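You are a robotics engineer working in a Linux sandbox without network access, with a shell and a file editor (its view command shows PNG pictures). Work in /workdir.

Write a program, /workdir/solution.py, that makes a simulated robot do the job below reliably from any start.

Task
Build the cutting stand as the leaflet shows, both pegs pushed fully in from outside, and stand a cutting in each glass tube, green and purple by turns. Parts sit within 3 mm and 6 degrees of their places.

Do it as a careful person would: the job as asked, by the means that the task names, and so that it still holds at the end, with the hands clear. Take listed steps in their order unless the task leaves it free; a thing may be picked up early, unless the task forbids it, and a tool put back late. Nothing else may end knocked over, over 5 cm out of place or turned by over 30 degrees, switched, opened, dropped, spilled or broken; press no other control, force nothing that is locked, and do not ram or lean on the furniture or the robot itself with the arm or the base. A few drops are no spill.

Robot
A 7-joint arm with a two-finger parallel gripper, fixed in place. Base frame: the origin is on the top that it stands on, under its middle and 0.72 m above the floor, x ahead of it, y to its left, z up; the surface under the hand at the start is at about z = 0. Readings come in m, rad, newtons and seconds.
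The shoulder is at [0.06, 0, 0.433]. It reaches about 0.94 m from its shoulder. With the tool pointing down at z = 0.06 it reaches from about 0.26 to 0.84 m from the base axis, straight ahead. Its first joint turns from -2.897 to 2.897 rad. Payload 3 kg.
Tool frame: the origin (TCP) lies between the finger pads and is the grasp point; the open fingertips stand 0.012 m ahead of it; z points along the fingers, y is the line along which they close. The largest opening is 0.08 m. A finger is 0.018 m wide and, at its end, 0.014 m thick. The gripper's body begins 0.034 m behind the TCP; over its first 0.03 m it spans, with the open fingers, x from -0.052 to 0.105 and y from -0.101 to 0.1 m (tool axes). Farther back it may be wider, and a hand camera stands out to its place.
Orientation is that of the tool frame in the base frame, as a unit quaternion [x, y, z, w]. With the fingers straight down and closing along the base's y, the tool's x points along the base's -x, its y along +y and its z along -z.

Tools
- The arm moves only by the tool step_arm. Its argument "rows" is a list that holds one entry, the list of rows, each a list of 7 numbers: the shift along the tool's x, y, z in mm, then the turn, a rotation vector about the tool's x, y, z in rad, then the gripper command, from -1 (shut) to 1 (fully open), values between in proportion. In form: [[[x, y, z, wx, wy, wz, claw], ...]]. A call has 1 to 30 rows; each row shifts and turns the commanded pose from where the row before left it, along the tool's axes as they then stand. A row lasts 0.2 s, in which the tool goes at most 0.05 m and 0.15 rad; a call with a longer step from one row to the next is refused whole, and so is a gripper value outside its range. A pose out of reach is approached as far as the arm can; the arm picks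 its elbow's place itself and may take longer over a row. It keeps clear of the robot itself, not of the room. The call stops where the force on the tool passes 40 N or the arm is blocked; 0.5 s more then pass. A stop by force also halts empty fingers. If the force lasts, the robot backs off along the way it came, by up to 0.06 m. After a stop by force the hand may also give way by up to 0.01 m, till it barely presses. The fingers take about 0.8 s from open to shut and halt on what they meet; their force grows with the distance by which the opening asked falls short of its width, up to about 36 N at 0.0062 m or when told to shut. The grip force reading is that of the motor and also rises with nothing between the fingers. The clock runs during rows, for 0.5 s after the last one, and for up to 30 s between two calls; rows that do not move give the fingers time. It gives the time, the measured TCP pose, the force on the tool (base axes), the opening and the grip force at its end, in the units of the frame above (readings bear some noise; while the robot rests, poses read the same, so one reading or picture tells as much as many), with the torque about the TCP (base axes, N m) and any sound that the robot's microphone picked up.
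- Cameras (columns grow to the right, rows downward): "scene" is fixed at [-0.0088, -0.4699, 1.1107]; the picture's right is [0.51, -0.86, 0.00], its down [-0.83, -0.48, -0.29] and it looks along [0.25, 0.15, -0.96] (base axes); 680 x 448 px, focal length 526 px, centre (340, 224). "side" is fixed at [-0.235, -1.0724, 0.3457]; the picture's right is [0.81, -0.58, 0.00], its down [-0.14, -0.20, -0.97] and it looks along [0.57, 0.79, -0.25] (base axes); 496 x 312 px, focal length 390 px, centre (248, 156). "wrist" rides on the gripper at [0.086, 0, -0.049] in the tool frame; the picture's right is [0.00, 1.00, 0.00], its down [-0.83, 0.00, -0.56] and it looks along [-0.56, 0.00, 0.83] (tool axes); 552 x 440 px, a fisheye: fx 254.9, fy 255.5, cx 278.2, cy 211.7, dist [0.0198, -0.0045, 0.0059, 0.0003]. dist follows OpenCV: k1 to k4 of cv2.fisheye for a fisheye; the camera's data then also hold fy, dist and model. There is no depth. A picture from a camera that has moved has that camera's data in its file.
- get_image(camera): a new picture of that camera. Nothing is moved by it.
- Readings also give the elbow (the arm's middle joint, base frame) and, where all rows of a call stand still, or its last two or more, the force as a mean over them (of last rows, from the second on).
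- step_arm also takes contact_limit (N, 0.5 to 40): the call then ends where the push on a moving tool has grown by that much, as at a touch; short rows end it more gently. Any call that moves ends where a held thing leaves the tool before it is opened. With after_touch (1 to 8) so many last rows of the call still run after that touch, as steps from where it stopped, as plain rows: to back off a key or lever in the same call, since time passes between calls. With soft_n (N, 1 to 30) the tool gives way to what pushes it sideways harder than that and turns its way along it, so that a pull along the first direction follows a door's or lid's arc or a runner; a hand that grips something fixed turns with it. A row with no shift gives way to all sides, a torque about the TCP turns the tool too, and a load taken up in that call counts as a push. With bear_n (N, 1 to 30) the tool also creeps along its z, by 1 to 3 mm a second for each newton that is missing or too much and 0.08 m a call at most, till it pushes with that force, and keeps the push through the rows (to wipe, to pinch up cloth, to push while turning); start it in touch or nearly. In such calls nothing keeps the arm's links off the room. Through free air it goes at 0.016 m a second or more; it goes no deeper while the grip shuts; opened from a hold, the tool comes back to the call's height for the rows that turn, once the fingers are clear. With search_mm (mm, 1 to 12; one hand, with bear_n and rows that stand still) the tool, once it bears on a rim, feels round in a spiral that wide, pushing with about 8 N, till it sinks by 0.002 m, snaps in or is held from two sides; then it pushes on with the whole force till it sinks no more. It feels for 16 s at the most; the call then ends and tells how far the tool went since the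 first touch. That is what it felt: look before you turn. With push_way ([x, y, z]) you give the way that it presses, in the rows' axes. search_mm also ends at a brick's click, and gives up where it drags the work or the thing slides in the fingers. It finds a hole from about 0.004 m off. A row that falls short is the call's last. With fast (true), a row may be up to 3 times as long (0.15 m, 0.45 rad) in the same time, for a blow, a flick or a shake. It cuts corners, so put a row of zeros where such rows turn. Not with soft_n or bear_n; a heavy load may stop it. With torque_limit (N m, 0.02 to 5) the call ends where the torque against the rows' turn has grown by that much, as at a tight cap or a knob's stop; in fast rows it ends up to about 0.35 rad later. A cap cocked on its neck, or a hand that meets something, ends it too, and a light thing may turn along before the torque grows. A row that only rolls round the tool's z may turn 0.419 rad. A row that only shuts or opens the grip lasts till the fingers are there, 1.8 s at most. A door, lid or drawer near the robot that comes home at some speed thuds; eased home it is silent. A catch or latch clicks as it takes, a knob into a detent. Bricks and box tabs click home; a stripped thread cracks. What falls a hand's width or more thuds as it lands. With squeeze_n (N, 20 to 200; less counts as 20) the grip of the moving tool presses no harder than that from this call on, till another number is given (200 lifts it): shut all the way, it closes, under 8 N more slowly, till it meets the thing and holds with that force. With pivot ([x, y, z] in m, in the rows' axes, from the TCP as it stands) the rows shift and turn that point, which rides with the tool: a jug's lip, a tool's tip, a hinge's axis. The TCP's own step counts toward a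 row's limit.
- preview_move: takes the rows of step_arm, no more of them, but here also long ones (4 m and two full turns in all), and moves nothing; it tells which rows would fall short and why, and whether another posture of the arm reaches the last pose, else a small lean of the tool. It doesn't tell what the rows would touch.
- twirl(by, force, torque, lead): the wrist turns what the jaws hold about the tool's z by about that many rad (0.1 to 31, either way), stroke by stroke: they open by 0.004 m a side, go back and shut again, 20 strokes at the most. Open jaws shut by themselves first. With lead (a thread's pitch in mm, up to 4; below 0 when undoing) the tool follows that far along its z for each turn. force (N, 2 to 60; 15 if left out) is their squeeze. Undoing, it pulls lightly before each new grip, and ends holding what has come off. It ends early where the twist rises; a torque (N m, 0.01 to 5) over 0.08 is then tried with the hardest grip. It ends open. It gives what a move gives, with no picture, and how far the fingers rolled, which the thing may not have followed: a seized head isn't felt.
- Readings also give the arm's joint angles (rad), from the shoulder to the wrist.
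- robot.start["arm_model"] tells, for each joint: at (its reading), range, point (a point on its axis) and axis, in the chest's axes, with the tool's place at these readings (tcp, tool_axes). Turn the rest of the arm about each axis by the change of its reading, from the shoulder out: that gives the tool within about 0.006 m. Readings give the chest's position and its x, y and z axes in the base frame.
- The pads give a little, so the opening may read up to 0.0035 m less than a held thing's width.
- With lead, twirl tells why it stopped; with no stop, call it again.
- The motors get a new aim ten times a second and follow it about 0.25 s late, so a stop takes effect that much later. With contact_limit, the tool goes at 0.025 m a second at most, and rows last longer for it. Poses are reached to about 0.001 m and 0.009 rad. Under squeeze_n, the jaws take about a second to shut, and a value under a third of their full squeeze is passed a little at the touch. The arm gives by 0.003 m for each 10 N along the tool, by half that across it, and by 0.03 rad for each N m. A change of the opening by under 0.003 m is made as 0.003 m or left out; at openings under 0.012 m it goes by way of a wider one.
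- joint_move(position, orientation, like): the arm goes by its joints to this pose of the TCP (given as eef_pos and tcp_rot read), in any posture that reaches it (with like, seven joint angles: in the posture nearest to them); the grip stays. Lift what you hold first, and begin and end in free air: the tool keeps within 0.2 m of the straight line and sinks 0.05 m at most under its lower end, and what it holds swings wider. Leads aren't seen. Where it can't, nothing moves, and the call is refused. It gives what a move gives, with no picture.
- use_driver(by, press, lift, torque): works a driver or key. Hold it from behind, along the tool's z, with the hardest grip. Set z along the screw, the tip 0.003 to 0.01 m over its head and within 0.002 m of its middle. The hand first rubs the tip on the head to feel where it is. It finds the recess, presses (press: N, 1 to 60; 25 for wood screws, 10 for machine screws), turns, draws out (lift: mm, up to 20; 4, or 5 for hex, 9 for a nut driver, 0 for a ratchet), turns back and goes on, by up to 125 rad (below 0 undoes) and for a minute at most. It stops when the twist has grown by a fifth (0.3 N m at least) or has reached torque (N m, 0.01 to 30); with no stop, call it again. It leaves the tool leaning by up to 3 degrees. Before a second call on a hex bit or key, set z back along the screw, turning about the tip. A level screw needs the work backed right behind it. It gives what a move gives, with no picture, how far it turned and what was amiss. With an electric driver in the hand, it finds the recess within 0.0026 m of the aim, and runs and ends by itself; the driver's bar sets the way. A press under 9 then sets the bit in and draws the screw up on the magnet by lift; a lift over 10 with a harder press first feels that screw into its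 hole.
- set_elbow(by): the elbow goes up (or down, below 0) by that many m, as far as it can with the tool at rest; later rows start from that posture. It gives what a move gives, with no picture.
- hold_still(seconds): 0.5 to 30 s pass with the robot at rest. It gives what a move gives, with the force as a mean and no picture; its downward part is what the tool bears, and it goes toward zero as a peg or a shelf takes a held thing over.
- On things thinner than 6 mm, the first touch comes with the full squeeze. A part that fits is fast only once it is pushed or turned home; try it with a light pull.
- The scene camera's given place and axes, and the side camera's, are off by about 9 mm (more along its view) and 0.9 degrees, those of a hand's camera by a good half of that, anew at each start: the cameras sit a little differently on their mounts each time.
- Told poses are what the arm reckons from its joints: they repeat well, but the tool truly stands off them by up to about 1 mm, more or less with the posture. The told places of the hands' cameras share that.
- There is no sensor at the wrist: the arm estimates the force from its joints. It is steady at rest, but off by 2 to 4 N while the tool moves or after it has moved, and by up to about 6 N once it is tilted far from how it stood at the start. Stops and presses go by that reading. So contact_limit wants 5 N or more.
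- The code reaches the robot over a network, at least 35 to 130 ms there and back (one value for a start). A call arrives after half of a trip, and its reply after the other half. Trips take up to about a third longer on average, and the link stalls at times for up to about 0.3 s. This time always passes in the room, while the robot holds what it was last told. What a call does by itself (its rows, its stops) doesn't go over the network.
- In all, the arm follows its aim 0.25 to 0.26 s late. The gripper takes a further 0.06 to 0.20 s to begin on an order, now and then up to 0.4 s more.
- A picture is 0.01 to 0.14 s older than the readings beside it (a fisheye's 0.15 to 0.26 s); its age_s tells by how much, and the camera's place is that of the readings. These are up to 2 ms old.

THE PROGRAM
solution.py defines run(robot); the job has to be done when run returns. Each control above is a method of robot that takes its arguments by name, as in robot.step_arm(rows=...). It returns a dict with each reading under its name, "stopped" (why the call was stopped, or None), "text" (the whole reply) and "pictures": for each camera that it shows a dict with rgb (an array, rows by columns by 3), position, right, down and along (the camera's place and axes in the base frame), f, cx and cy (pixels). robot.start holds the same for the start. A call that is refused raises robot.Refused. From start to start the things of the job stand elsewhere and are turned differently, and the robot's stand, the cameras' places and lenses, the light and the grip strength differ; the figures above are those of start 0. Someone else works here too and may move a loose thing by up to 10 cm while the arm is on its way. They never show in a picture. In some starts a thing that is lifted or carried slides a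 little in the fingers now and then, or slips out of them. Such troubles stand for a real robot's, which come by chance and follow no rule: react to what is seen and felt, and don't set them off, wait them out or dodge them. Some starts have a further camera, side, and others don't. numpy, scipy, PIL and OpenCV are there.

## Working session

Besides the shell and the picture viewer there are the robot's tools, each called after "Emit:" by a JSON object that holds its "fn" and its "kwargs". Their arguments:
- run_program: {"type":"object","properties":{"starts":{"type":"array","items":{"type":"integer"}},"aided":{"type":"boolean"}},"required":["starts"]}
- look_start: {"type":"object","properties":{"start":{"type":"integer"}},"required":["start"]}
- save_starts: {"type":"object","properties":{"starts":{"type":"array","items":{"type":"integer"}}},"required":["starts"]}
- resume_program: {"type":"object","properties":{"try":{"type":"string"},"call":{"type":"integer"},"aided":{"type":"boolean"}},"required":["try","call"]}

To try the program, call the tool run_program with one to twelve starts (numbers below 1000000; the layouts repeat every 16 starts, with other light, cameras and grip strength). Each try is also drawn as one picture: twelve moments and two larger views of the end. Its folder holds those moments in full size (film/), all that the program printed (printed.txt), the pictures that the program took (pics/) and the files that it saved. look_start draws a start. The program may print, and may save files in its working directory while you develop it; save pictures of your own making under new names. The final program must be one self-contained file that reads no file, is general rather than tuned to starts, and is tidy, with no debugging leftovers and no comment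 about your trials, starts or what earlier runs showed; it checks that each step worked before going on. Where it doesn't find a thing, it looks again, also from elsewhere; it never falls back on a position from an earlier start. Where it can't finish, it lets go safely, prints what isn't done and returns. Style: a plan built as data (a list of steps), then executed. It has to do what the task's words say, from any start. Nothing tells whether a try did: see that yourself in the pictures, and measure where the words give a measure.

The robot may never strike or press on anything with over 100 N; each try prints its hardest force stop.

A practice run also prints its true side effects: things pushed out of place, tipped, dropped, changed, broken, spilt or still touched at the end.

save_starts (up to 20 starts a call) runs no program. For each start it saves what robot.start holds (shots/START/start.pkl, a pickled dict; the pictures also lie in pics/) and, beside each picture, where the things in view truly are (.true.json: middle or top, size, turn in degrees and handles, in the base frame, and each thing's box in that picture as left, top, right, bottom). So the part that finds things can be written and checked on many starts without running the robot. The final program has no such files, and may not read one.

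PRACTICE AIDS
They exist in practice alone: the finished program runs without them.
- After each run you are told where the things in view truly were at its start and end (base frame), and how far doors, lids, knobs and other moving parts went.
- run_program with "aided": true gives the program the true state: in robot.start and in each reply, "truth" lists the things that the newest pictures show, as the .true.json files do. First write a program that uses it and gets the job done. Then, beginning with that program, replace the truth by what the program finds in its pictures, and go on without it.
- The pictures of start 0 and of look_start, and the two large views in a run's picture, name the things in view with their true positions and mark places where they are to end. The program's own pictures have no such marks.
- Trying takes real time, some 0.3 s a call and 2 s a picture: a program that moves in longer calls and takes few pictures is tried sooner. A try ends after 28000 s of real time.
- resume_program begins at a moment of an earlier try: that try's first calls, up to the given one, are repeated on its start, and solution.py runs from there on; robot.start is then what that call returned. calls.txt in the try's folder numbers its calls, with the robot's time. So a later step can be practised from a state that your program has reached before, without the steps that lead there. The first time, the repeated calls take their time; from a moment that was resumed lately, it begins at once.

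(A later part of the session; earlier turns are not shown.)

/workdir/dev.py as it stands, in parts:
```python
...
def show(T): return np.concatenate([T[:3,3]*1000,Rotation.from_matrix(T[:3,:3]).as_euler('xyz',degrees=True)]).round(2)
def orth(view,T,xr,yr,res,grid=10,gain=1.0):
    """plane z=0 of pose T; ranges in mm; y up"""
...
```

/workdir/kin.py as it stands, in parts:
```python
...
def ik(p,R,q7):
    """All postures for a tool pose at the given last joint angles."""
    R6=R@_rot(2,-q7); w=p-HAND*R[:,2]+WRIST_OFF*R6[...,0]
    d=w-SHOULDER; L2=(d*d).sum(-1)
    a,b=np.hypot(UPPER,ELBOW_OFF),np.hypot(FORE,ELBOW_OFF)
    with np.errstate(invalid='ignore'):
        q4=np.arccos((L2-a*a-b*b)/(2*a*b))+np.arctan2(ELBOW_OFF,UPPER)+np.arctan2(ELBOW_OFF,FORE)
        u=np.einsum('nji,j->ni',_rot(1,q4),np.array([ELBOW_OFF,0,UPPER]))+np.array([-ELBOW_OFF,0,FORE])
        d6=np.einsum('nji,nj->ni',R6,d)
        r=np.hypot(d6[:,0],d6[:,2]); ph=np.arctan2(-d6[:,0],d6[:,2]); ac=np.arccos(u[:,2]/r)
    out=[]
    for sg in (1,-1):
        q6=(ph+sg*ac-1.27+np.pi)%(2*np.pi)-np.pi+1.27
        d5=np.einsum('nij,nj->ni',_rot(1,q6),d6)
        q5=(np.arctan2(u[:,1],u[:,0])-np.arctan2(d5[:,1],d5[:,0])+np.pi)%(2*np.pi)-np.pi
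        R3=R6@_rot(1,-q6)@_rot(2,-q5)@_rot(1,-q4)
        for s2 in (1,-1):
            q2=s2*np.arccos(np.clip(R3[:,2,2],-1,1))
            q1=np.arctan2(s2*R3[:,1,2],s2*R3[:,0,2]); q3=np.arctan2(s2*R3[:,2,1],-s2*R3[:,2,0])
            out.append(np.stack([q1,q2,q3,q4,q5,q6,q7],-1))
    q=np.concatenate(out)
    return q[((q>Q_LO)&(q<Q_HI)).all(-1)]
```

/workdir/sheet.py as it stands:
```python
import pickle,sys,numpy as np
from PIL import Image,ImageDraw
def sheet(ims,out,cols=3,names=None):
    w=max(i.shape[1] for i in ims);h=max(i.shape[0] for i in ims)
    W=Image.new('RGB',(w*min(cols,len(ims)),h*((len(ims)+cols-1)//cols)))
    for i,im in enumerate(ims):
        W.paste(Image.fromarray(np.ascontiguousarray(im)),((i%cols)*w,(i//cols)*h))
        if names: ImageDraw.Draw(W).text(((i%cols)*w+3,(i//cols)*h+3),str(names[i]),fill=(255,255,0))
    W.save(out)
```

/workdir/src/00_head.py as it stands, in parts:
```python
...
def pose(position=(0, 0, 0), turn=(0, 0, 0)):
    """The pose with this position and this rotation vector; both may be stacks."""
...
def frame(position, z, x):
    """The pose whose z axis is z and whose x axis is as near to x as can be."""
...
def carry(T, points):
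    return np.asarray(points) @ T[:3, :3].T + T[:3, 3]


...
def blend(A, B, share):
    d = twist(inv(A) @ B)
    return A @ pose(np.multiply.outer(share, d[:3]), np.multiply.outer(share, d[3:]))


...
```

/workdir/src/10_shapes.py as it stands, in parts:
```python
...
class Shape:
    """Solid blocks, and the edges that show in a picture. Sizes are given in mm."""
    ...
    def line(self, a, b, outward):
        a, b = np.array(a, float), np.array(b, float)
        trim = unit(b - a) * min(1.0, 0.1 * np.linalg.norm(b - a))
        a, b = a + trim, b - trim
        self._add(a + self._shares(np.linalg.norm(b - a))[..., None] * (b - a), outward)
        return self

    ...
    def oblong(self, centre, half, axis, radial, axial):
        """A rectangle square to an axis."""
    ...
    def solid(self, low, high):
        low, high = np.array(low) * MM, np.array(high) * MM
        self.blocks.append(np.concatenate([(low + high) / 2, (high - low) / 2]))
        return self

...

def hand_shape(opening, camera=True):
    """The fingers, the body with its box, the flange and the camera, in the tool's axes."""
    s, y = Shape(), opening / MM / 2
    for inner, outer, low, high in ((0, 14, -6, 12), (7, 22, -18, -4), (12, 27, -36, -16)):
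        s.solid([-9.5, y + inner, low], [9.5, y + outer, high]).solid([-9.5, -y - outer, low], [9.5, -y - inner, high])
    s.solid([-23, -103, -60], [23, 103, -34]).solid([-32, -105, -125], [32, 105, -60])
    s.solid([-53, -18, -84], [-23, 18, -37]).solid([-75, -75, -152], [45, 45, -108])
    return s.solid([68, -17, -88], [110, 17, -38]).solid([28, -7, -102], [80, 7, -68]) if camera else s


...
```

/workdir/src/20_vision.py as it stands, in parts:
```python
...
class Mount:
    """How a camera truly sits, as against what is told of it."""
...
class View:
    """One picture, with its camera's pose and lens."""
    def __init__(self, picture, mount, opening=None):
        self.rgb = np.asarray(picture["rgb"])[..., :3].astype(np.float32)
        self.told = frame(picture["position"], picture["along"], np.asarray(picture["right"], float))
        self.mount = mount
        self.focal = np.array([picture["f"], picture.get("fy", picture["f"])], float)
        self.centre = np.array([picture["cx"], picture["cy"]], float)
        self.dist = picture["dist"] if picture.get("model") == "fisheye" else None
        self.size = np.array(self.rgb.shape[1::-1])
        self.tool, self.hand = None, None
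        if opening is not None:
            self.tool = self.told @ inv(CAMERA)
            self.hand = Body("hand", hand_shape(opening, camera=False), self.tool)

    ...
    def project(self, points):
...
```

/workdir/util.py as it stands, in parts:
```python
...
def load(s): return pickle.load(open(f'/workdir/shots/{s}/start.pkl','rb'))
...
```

View /workdir/v/a.png

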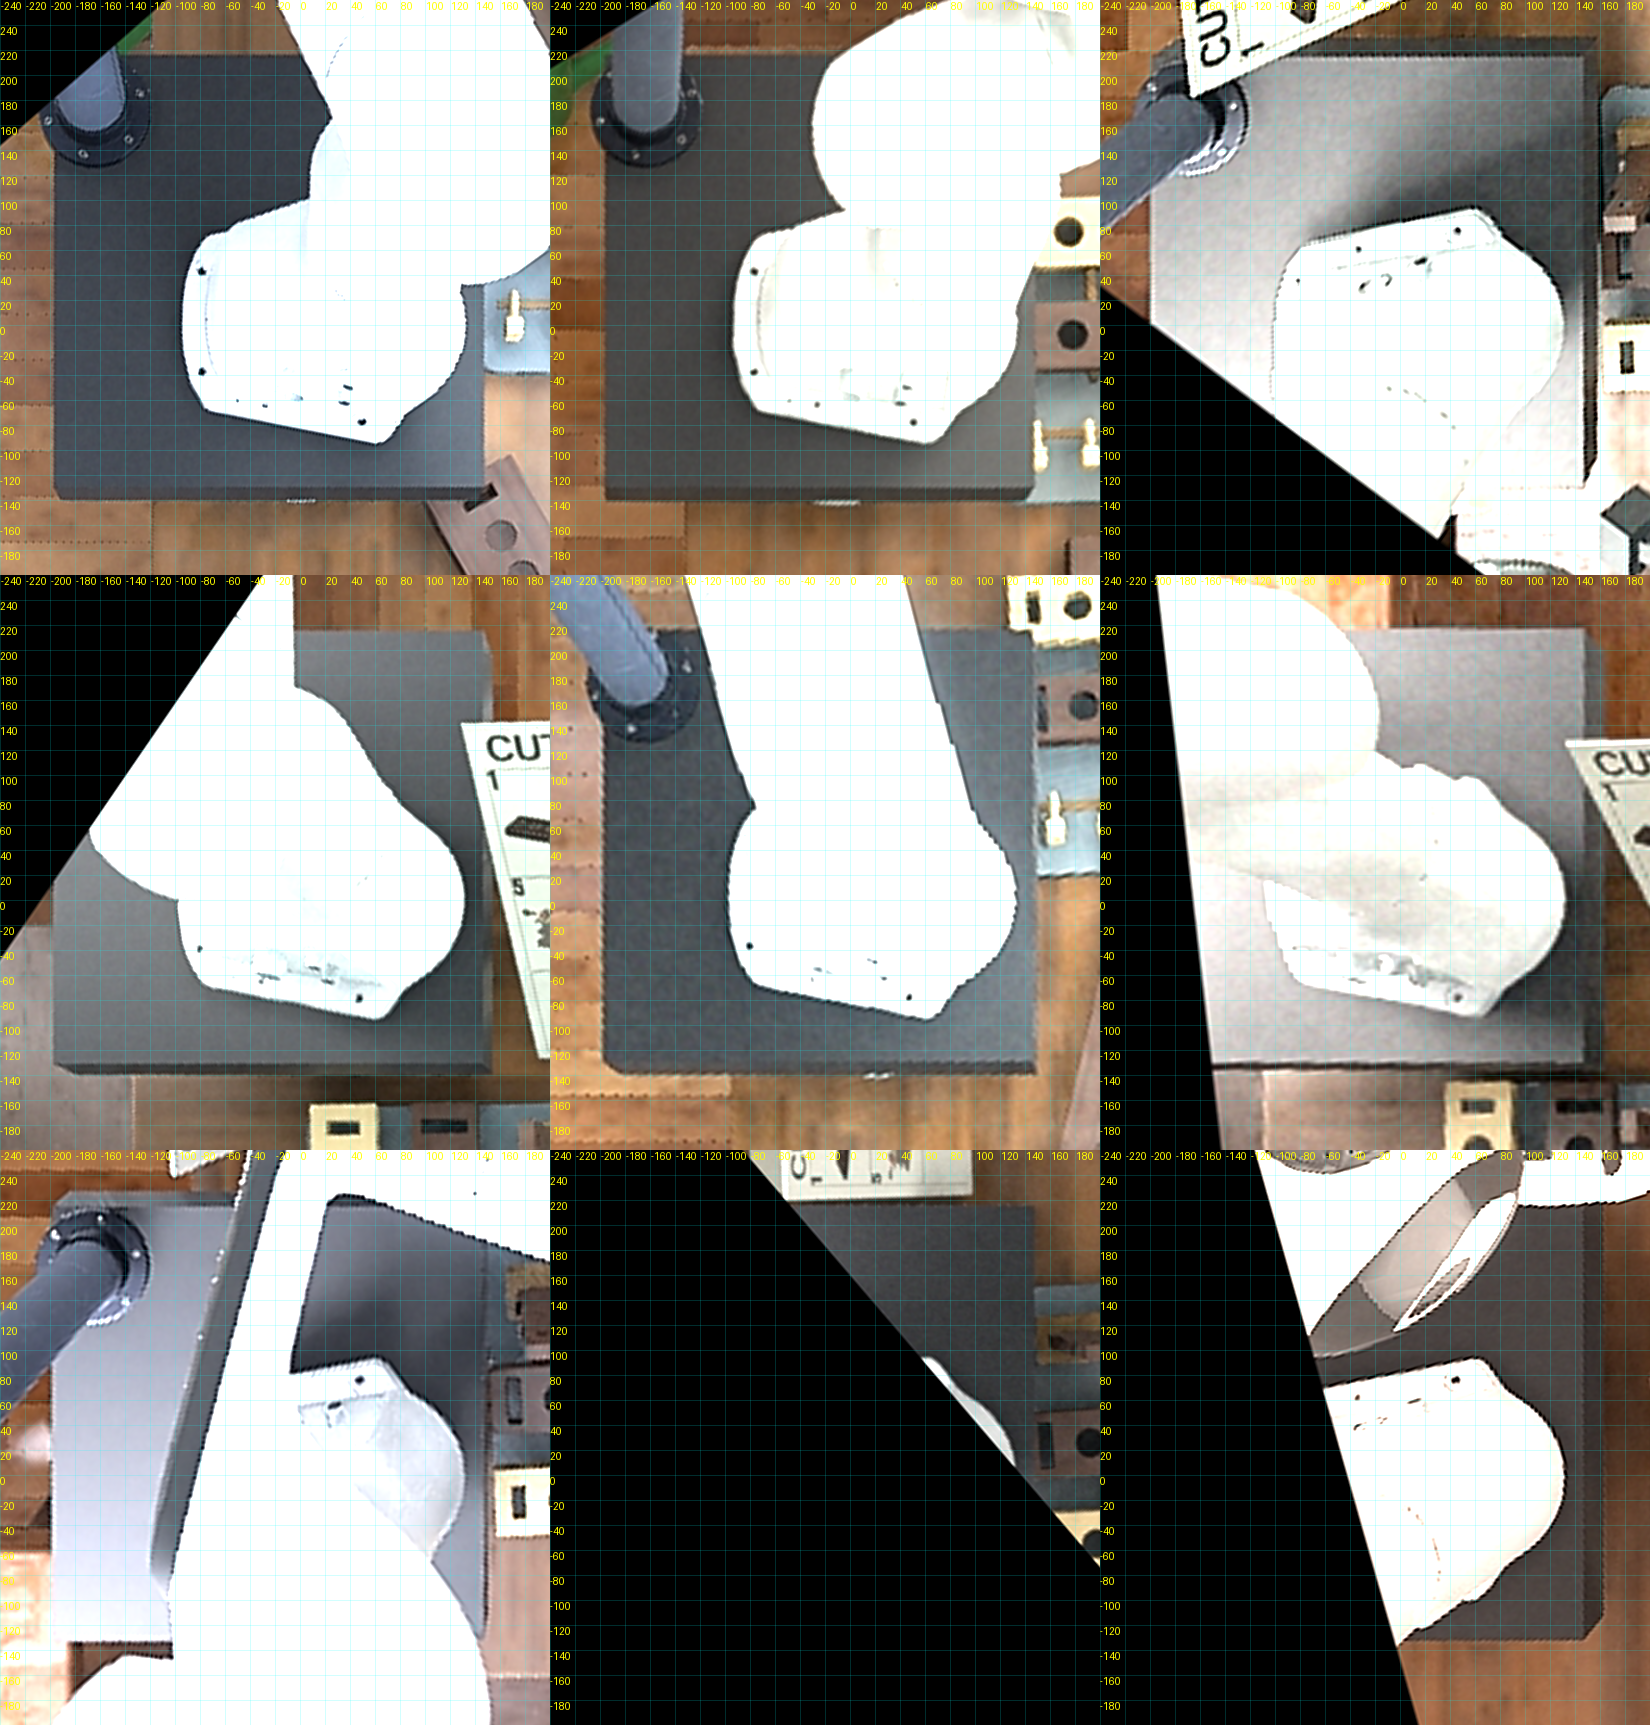

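View /workdir/v/b.png

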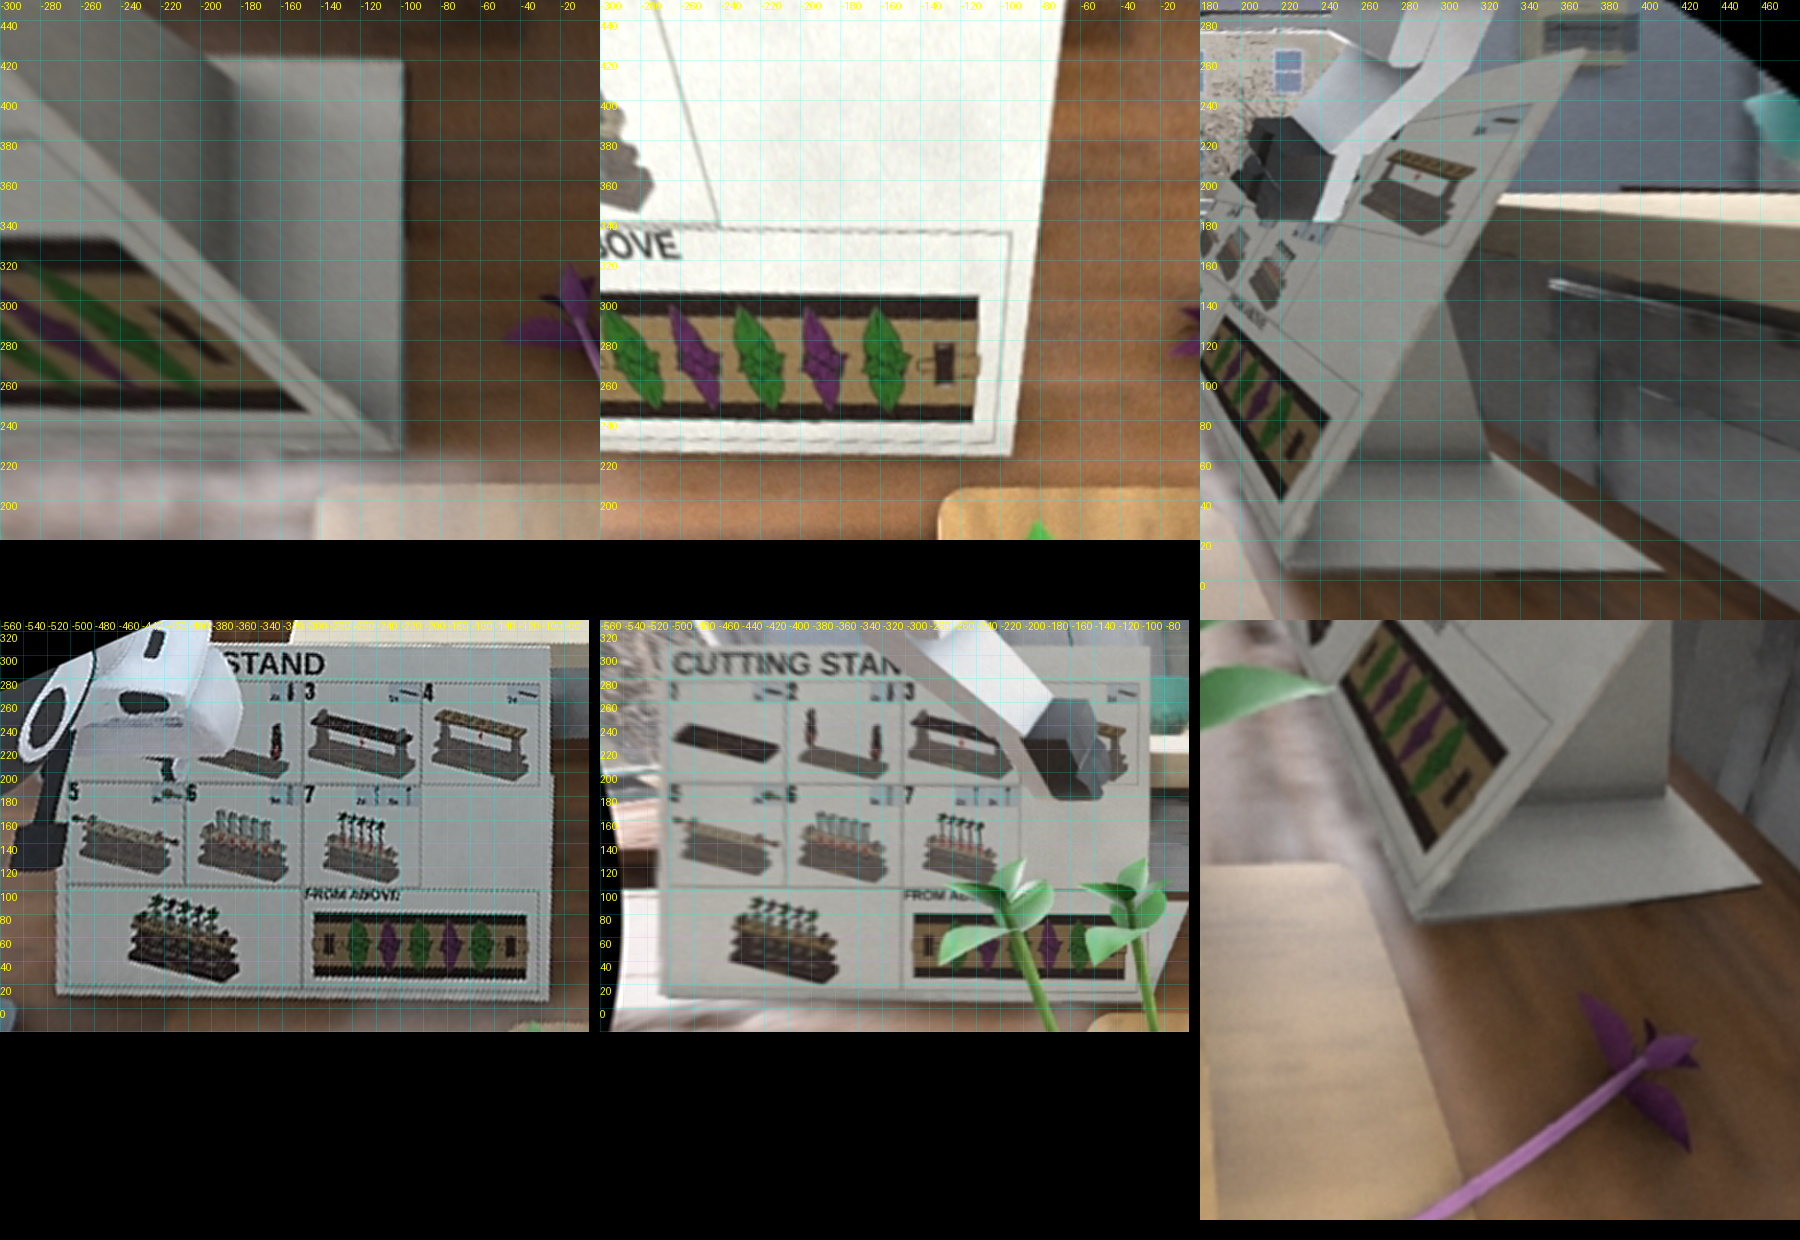

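```bash
cd /workdir && cat > t6.py <<'E'
from dev import *
L=pickle.load(open('runs/003_start7/log.pkl','rb'))
m=Mount(); m.T,Ts=pickle.load(open('fit7.pkl','rb'))
V=[View(l['pic'],m,l['obs']['width']) for l in L[3:22]]
ims=[]
for i,k,side in ((10,4,1),(10,3,1),(12,4,1),(0,4,-1),(13,4,1),(3,4,-1)):
    T=Ts[k]; e=carry(inv(T),V[i].T[:3,3]); sg=np.sign(e[0])
    ims.append(orth(V[i],T@frame([sg*.0059,0,0],sg*EX,sg*EY),(-35,35),(-10,112),.14,10,gain=1.8))
for i,k in ((11,3),(11,4),(14,3)):
    T=Ts[k]; e=carry(inv(T),V[i].T[:3,3]); sg=np.sign(e[1])
    ims.append(orth(V[i],T@frame([0,sg*.014,0],sg*EY,-sg*EX),(-35,35),(-10,112),.14,10,gain=1.8))
sheet(ims[:8],'v/a.png',4)
E
python t6.py
```

```text
(no output)
```

View /workdir/v/a.png

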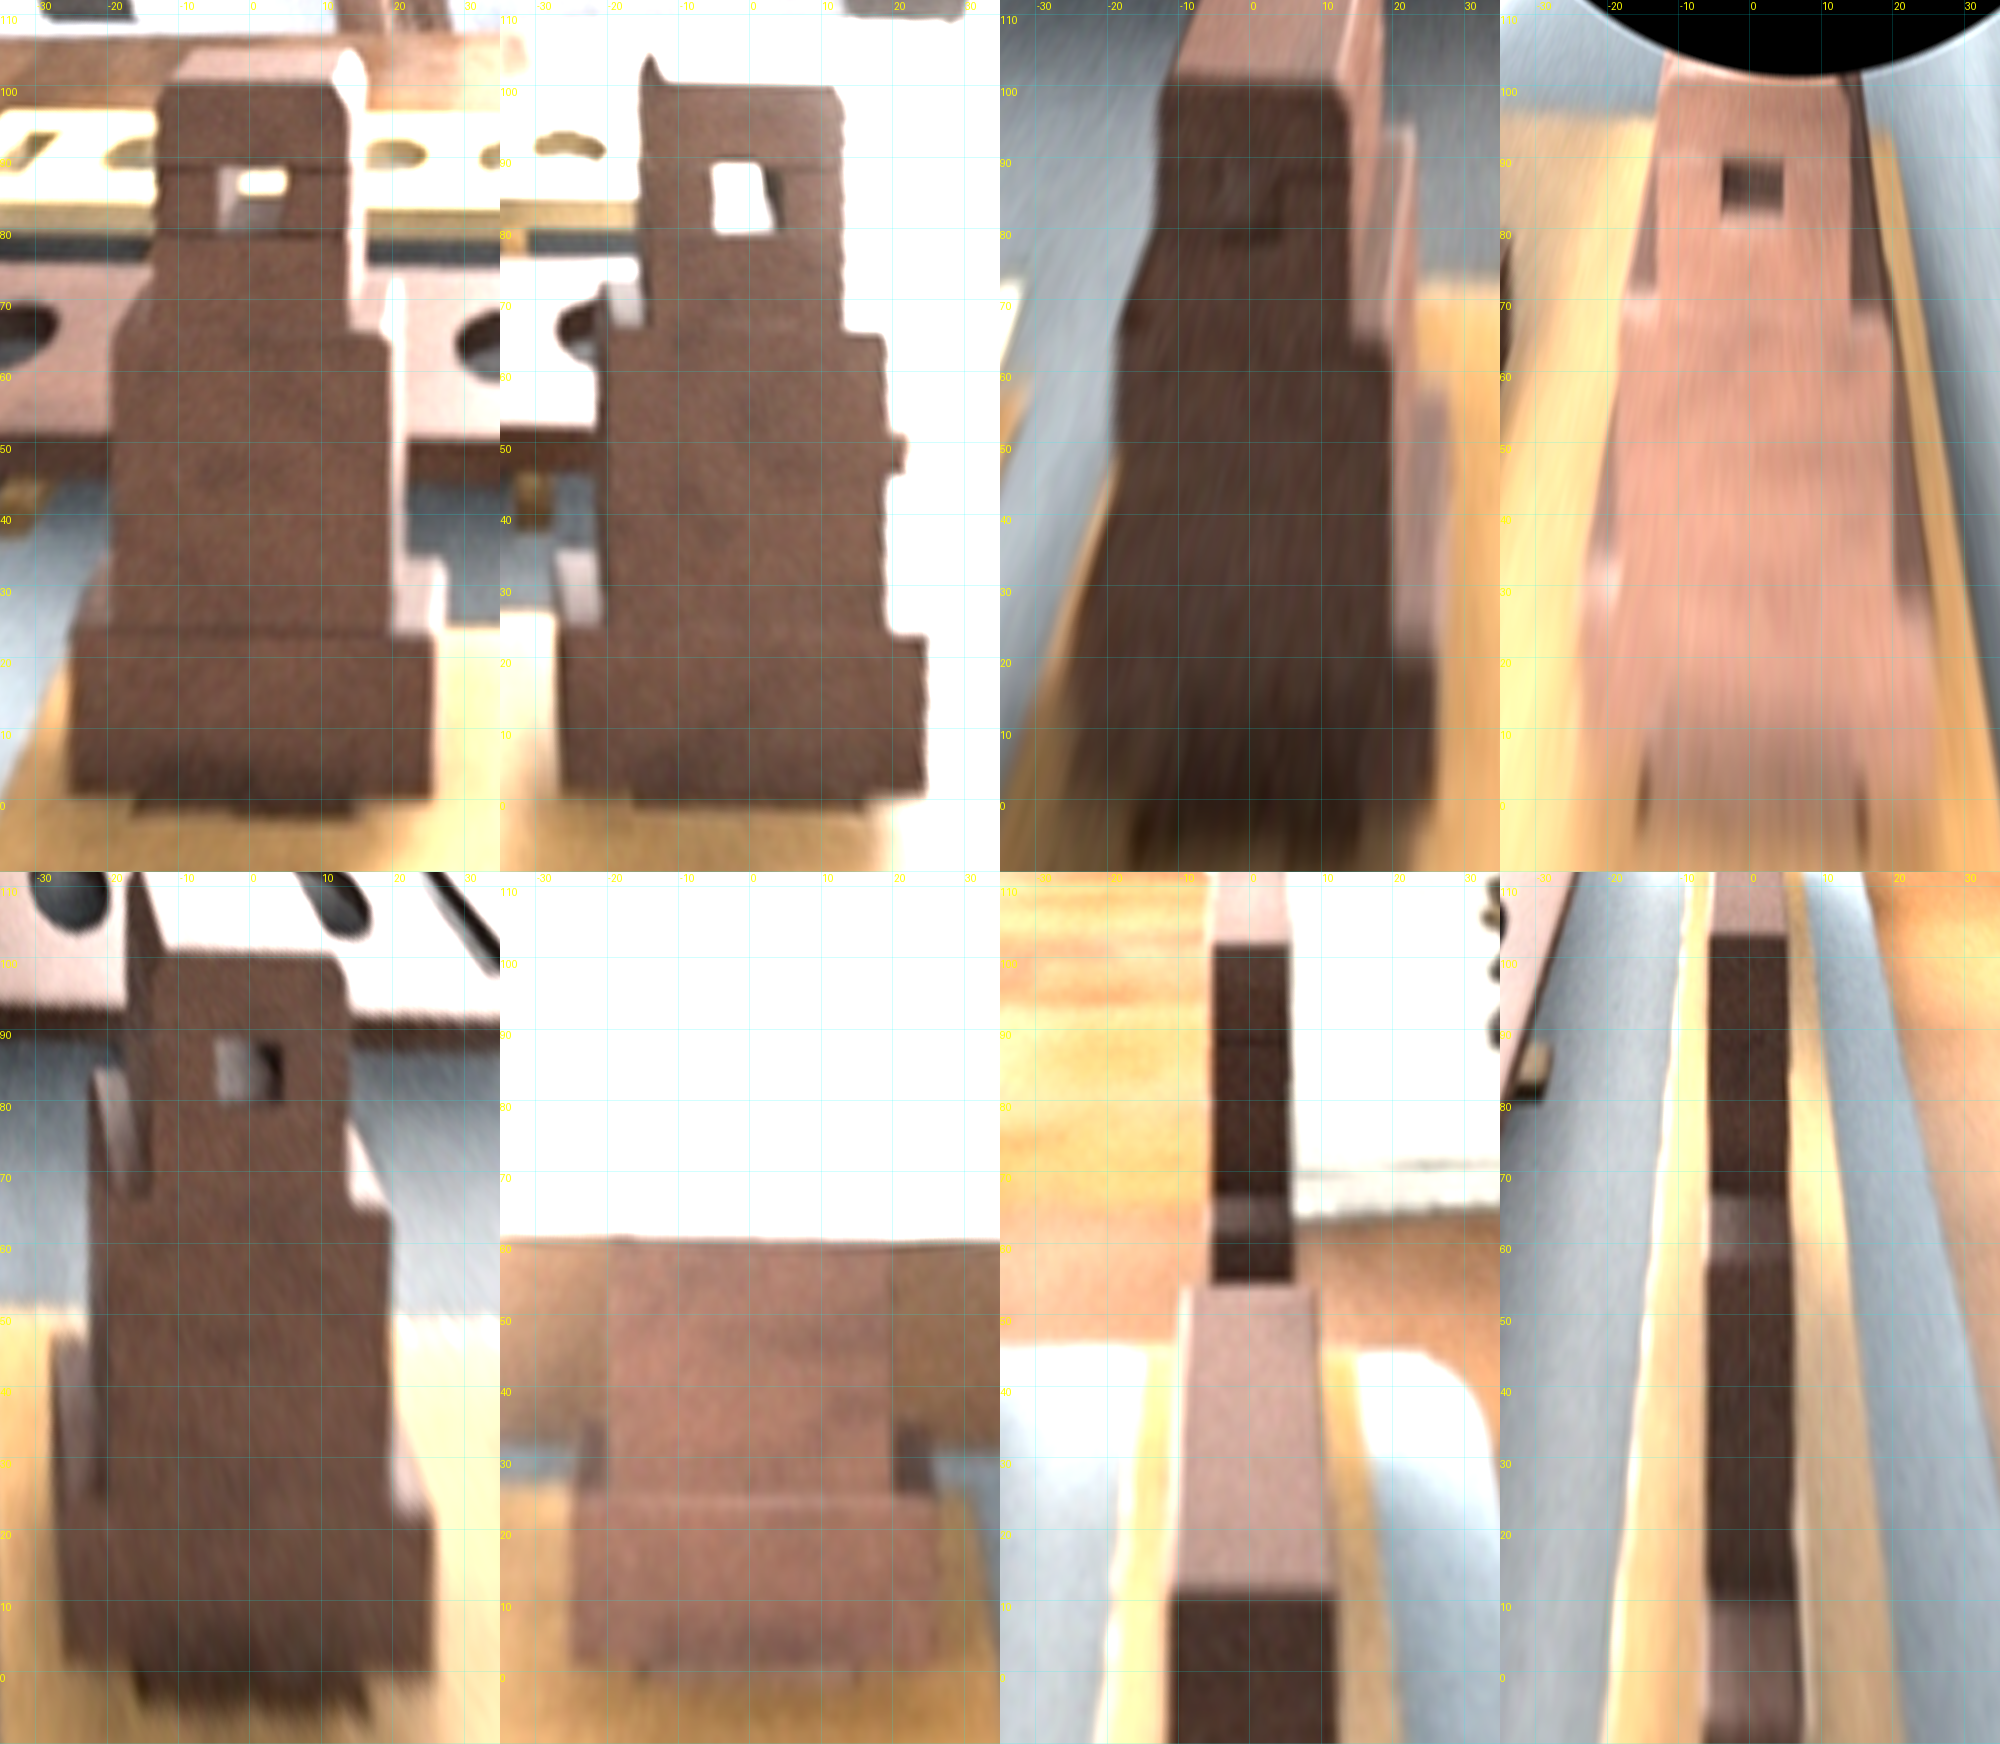

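```bash
cd /workdir && python - <<'E'
s=open('src/10_shapes.py').read()
i=s.index('def hand_shape')
new='''LEAFLET_LEAN = pose([0, 0, 0.003], -30 * DEG * EX)


def leaflet_shape():
    """Origin in the middle of the lower edge, z up the page, y behind it, where its prop and foot are."""
    s = Shape(14.0).solid([-210, 0, 0], [210, 170, 297]).oblong([0, 0, 148.5], [210, 0, 148.5], 1, 1, -1)
    s.oblong([101.5, 0, 46], [91, 0, 28], 1, 0, -1)
    for height in (96, 183, 269):
        s.line([-200, 0, height], [200, 0, height], -EY)
    return s


def counter_shape():
    """The kitchen counter with what stands on it, in the board's axes."""
    return Shape().solid([-400, 470, 0], [900, 1200, 195]).solid([-400, 620, 0], [900, 1200, 450])


def mounting_shape():
    """The robot's plate with the pedestal and the pole, and the arm's foot, in the base frame."""
    s = Shape().solid([-198, -131, 68], [147, 217, 100]).solid([-110, -110, 0], [110, 110, 68])
    s.solid([-195, 138, 100], [-131, 202, 1200])
    return s.solid([-102, -96, 100], [90, 96, 190]).solid([-30, -62, 100], [130, 62, 250])


def table_shape():
    return Shape().solid([-2000, -2000, -200], [2000, 2000, 0])


def hand_shape(opening, camera=True):
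    """The fingers, the body with its box, the flange and the camera, in the tool's axes."""
    s, y = Shape(), opening / MM / 2
    for inner, outer, low, high in ((0, 14, -6, 12), (7, 22, -18, -4), (12, 27, -36, -16)):
        s.solid([-9.5, y + inner, low], [9.5, y + outer, high]).solid([-9.5, -y - outer, low], [9.5, -y - inner, high])
    s.solid([-23, -103, -60], [23, 103, -34]).solid([-32, -105, -125], [32, 105, -60])
    s.solid([-53, -18, -84], [-23, 18, -37]).solid([-75, -75, -152], [45, 45, -108])
    return s.solid([68, -17, -88], [110, 17, -38]).solid([28, -7, -102], [80, 7, -68]) if camera else s


class Body:
    """A thing with its pose T: in the base frame, or in the axes of the body that it rides on."""

    def __init__(self, name, shape, T=None, parent=None, kind=None):
        self.name, self.shape, self.kind = name, shape, kind
        self.T, self.parent = np.eye(4) if T is None else T, parent

    def chain(self):
        """The body itself and all that carry it."""
        return [self] + (self.parent.chain() if self.parent else [])

    def at(self, tool=None):
        """The pose in the base frame; tool, if given, stands for the pose of the hand."""
        if self.name == "hand" and tool is not None:
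            return tool
        return self.parent.at(tool) @ self.T if self.parent else self.T

    def ride(self, parent):
        """Stays where it is, but goes with this body from now on."""
        T = self.at()
        self.parent, self.T = parent, inv(parent.at()) @ T if parent else T

    def put(self, T):
        self.T = inv(self.parent.at()) @ T if self.parent else T
'''
open('src/10_shapes.py','w').write(s[:i]+new)
E
cat > src/30_reach.py <<'E'


# ---------------------------------------------------------------- the arm's geometry

SHOULDER = np.array([0.06, 0.0, 0.433])
UPPER_ARM, FOREARM = np.array([0.0825, 0, 0.316]), np.array([-0.0825, 0, 0.384])
WRIST_OFFSET, HAND_LENGTH = 0.088, 0.207
Q_LOW = np.array([-2.862, -1.727, -2.862, 0.105, -2.862, -0.575, -3.647])
Q_HIGH = np.array([2.862, 1.727, 2.862, 3.036, 2.862, 3.124, 2.076])
# Balls that cover the links: link, place in its axes, radius (mm).
BALLS = np.array([
    [0, 0, 0, -170, 62], [0, 0, -25, -100, 66], [0, 0, -62, -30, 66], [0, 0, -66, 0, 64],
    [1, 0, 66, 0, 64], [1, 0, 62, 30, 66], [1, 0, 25, 100, 66], [1, 0, 0, 160, 62],
    [2, -82, 0, -100, 62], [2, -50, 25, -55, 64], [2, 0, 56, 0, 58],
    [3, 0, -56, 0, 58], [3, -50, -25, 55, 64], [3, -82, 0, 100, 62],
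    [4, 0, 0, -235, 60], [4, 0, 42, -185, 54], [4, 0, 76, -135, 40], [4, 0, 84, -85, 40], [4, 0, 76, -40, 46],
    [4, 0, 70, 0, 54],
    [5, 0, 5, 0, 56], [5, -44, 0, -5, 58], [5, -88, 0, -10, 54], [5, -88, 0, 40, 50]])
BALL_LINK, BALL_AT, BALL_RADIUS = BALLS[:, 0], BALLS[:, 1:4] * MM, BALLS[:, 4] * MM


def about(axis, angle):
    """Rotation matrices about one of the three axes."""
    R = np.zeros(np.shape(angle) + (3, 3))
    i, j = (axis + 1) % 3, (axis + 2) % 3
    R[..., axis, axis] = 1
    R[..., i, i] = R[..., j, j] = np.cos(angle)
    R[..., j, i], R[..., i, j] = np.sin(angle), -np.sin(angle)
    return R


def wrap(angle, middle=0.0):
    return (angle - middle + np.pi) % (2 * np.pi) - np.pi + middle


def forward(q):
    """The tool's pose and the middles of the balls, for a stack of postures."""
    turns = [about(2, q[..., 0])]
    for joint in range(1, 7):
        turns.append(turns[-1] @ about(1 if joint % 2 else 2, q[..., joint]))
    elbow = SHOULDER + turns[2] @ UPPER_ARM
    wrist = elbow + turns[3] @ FOREARM
    tool = pose(wrist - WRIST_OFFSET * turns[5][..., 0] + HAND_LENGTH * turns[6][..., 2])
    tool[..., :3, :3] = turns[6]
    origins = [SHOULDER, SHOULDER, elbow, elbow, wrist, wrist]
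    return tool, np.stack([origins[link] + turns[link] @ at for link, at in zip(BALL_LINK, BALL_AT)], -2)


def postures(T, last=np.linspace(Q_LOW[6] + 0.02, Q_HIGH[6] - 0.02, 100)):
    """The postures that reach a pose of the tool, at these angles of the last joint."""
    R6 = T[:3, :3] @ about(2, -last)
    span = T[:3, 3] - HAND_LENGTH * T[:3, 2] + WRIST_OFFSET * R6[..., 0] - SHOULDER
    a, b = np.linalg.norm(UPPER_ARM), np.linalg.norm(FOREARM)
    straight = np.arctan2(UPPER_ARM[0], UPPER_ARM[2]) - np.arctan2(FOREARM[0], FOREARM[2])
    found = []
    with np.errstate(invalid="ignore"):
        q4 = straight + np.arccos(((span ** 2).sum(-1) - a * a - b * b) / (2 * a * b))
        span4 = UPPER_ARM @ about(1, q4) + FOREARM
        span6 = np.einsum("nji,nj->ni", R6, span)
        swing = np.arccos(span4[:, 2] / np.hypot(span6[:, 0], span6[:, 2]))
        for side in (1, -1):
            q6 = wrap(np.arctan2(-span6[:, 0], span6[:, 2]) + side * swing, 1.27)
            span5 = np.einsum("nij,nj->ni", about(1, q6), span6)
            q5 = wrap(np.arctan2(span4[:, 1], span4[:, 0]) - np.arctan2(span5[:, 1], span5[:, 0]))
            R3 = R6 @ about(1, -q6) @ about(2, -q5) @ about(1, -q4)
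            for lean in (1, -1):
                q1 = np.arctan2(lean * R3[:, 1, 2], lean * R3[:, 0, 2])
                q3 = np.arctan2(lean * R3[:, 2, 1], -lean * R3[:, 2, 0])
                found.append(np.stack([q1, lean * np.arccos(R3[:, 2, 2].clip(-1, 1)), q3, q4, q5, q6, last], -1))
        q = np.concatenate(found)
        return q[((q > Q_LOW) & (q < Q_HIGH)).all(-1)]


def strain(q):
    """How awkward postures are: near a joint's limit, stretched out, or twisted away from elbow-up."""
    spare = np.minimum(q - Q_LOW, Q_HIGH - q)
    spare[..., 3] = np.minimum(3 * (Q_HIGH[3] - q[..., 3]), q[..., 3] - 0.6)
    return (8 * (np.maximum(0.4 - spare, 0) ** 2).sum(-1) + 0.25 * q[..., 2] ** 2 + 0.12 * q[..., 4] ** 2
            + 0.4 * np.maximum(np.abs(q[..., 0]) - 2.0, 0))


def follow(q, poses):
    """Postures along these poses, starting near q; None where the arm can't go on smoothly."""
    path = []
    for T in poses:
        options = postures(T, q[6] + np.linspace(-0.5, 0.5, 41))
        jump = np.linalg.norm(options - q, axis=-1)
        if not len(options) or jump.min() > 0.9:
            return None
        q = options[np.argmin(jump + 0.3 * strain(options))]
        path.append(q)
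    return np.array(path)


def within_reach(poses):
    """A quick test that passes every pose that the arm can reach, and some more."""
    span = poses[..., :3, 3] - HAND_LENGTH * poses[..., :3, 2] - SHOULDER
    along = (span * poses[..., :3, 2]).sum(-1)
    across = np.sqrt(np.maximum((span ** 2).sum(-1) - along ** 2, 0))
    return (np.hypot(along, across - WRIST_OFFSET) < 0.718) & (np.hypot(along, across + WRIST_OFFSET) > 0.22)


def line_up(corners, shift=0.012, turn=0.1):
    """Poses close together along the straight ways from each of these poses to the next."""
    poses = [corners[0][None]]
    for A, B in zip(corners, corners[1:]):
        distance, angle = gap(A, B)
        count = int(np.ceil(max(distance / shift, angle / turn, 1e-6)))
        poses.append(blend(A, B, np.arange(1, count + 1) / count))
    return np.concatenate(poses)


# ---------------------------------------------------------------- free room

FAR = 0.03      # gaps are measured up to this


def placed(poses, shape):
    """Middles, axes and half sizes of a shape's blocks at each of these poses."""
    blocks = np.array(shape.blocks)
    middle = np.einsum("kij,mj->kmi", poses[:, :3, :3], blocks[:, :3]) + poses[:, None, :3, 3]
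    return (middle.reshape(-1, 3), np.repeat(poses[:, :3, :3], len(blocks), 0), np.tile(blocks[:, 3:], (len(poses), 1)))


def block_gaps(a, b):
    """At least how far blocks are apart, pair by pair, by their separating axes."""
    (middle_a, axes_a, half_a), (middle_b, axes_b, half_b) = a, b
    R = axes_a.transpose(0, 2, 1) @ axes_b
    t = np.einsum("nki,nk->ni", axes_a, middle_b - middle_a)
    size, i, j = np.abs(R), [1, 2, 0], [2, 0, 1]
    faces_a = np.abs(t) - half_a - np.einsum("nij,nj->ni", size, half_b)
    faces_b = np.abs(np.einsum("nij,ni->nj", R, t)) - half_b - np.einsum("nij,ni->nj", size, half_a)
    crossed = (np.abs(t[:, j, None] * R[:, i] - t[:, i, None] * R[:, j])
               - half_a[:, i, None] * size[:, j] - half_a[:, j, None] * size[:, i]
               - half_b[:, None, i] * size[:, :, j] - half_b[:, None, j] * size[:, :, i])
    sine = np.sqrt(np.maximum(1 - R ** 2, 1e-9))
    crossed = np.where(sine > 0.05, crossed / sine, -1).reshape(-1, 9)
    return np.hstack([faces_a, faces_b, crossed]).max(1)


def ball_gaps(middles, radii, blocks):
    """Gaps between balls (..., balls, 3) and blocks, as (..., balls, blocks)."""
    centre, axes, half = blocks
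    off = np.abs(np.einsum("...nk,nki->...ni", middles[..., None, :] - centre, axes)) - half
    return np.linalg.norm(np.maximum(off, 0), axis=-1) - radii[:, None]


class Room:
    """The blocks of these bodies, to be kept clear of."""

    def __init__(self, bodies):
        parts = [placed(body.at()[None], body.shape) for body in bodies]
        self.blocks = tuple(np.concatenate(column) for column in zip(*parts))
        self.extent = np.einsum("nij,nj->ni", np.abs(self.blocks[1]), self.blocks[2])

    def gaps(self, poses, shape):
        """For a shape at each of these poses, the gap to each block of the room."""
        middle, axes, half = placed(poses, shape)
        extent = np.einsum("nij,nj->ni", np.abs(axes), half) + FAR
        near = np.ones((len(middle), len(self.extent)), bool)
        for axis in range(3):
            near &= np.abs(middle[:, axis, None] - self.blocks[0][:, axis]) < extent[:, axis, None] + self.extent[:, axis]
        mine, theirs = np.nonzero(near)
        gaps = np.full(near.shape, FAR)
        gaps[mine, theirs] = block_gaps((middle[mine], axes[mine], half[mine]), [c[theirs] for c in self.blocks])
        return gaps.reshape(len(poses), -1, len(self.extent)).min(1).clip(None, FAR)

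    def gap(self, poses, shape):
        return self.gaps(poses, shape).min(1)

    def arm_gap(self, q, loads=()):
        """The least gap between the arm's links and the room, and between its first links and the hand's end.

        loads lists shapes that go with the tool, each with its pose in the tool's axes.
        """
        tool, balls = forward(q)
        outer, inner = BALL_LINK >= 2, BALL_LINK <= 2
        least = ball_gaps(balls[:, outer], BALL_RADIUS[outer], self.blocks).min((1, 2))
        column, wrist = BALL_LINK <= 1, BALL_LINK >= 4
        apart = np.linalg.norm(balls[:, column, None] - balls[:, None, wrist], axis=-1)
        least = np.minimum(least, (apart - BALL_RADIUS[column, None] - BALL_RADIUS[wrist]).min((1, 2)) + 0.01)
        for shape, T in loads:
            back = inv(tool @ T)
            local = np.einsum("kij,knj->kni", back[:, :3, :3], balls[:, inner]) + back[:, None, :3, 3]
            least = np.minimum(least, ball_gaps(local, BALL_RADIUS[inner], placed(np.eye(4)[None], shape)).min((1, 2)))
        return least
E
cat > t7.py <<'E'
from dev import *
from util import load
M=pickle.load(open('scenecal.pkl','rb'))
ims=[]
for s in (0,2,6,7,13,14):
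    st=load(s); q=np.array(st['joint angles']); tool,balls=forward(q[None]); 
    print(show(tool[0]),st['eef_pos'], np.abs(postures(tool[0],q[6:7])-q).sum(1).min())
    for cam in ('scene',):
        m=Mount(); m.T=M[s] if cam=='scene' else np.eye(4); v=View(st['pictures'][cam],m)
        im=v.rgb.astype(np.uint8).copy()
        for c,r in zip(balls[0],BALL_RADIUS):
            d=c-v.T[:3,3]; F=frame(c,d,EX+.1*EY); a=np.linspace(0,2*np.pi,30)
            uv=v.project(carry(F,np.stack([np.cos(a),np.sin(a),0*a],-1)*r))
            cv2.polylines(im,[uv.astype(np.int32)],True,(255,0,0),1)
        for sh,T in ((hand_shape(.08),tool[0]),(mounting_shape(),np.eye(4))):
          for b in sh.blocks:
            c=np.array(list(itertools.product((-1,1),repeat=3)))*b[3:]+b[:3]; uv=v.project(carry(T,c))
            if np.abs(uv).max()<2000: cv2.polylines(im,[cv2.convexHull(uv.astype(np.int32))],True,(0,160,255),1)
        ims.append(im)
sheet(ims,'v/a.png',2)
E
sed -i 's/self.hand = Body("hand", hand_shape(opening, camera=False), self.tool)/self.hand = Body("hand", hand_shape(opening, camera=False), self.tool)/' src/20_vision.py; python t7.py
```

```text
[ 468.62 -123.13  297.51  179.78   -0.03  179.92] [0.4686, -0.1231, 0.2973] 6.661338147750939e-16
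[ 205.57 -385.81  321.22  179.98   -0.01 -179.94] [0.206, -0.3853, 0.3211] 1.2767811112130316e-15
[421.86 239.57 346.23 179.98   0.02 179.96] [0.4218, 0.2396, 0.3461] 1.691355389077387e-15
[ 534.09   12.25  329.5  -179.96    0.03 -179.87] [0.5336, 0.0122, 0.3292] 3.4893962719273475e-15
[ 240.81  496.79  332.63 -179.97    0.02 -179.89] [0.2412, 0.4972, 0.3335] 4.47124975933022e-15
[ 382.38  370.04  385.35 -179.96    0.01 -179.96] [0.383, 0.3698, 0.3861] 3.698430450782553e-15
```

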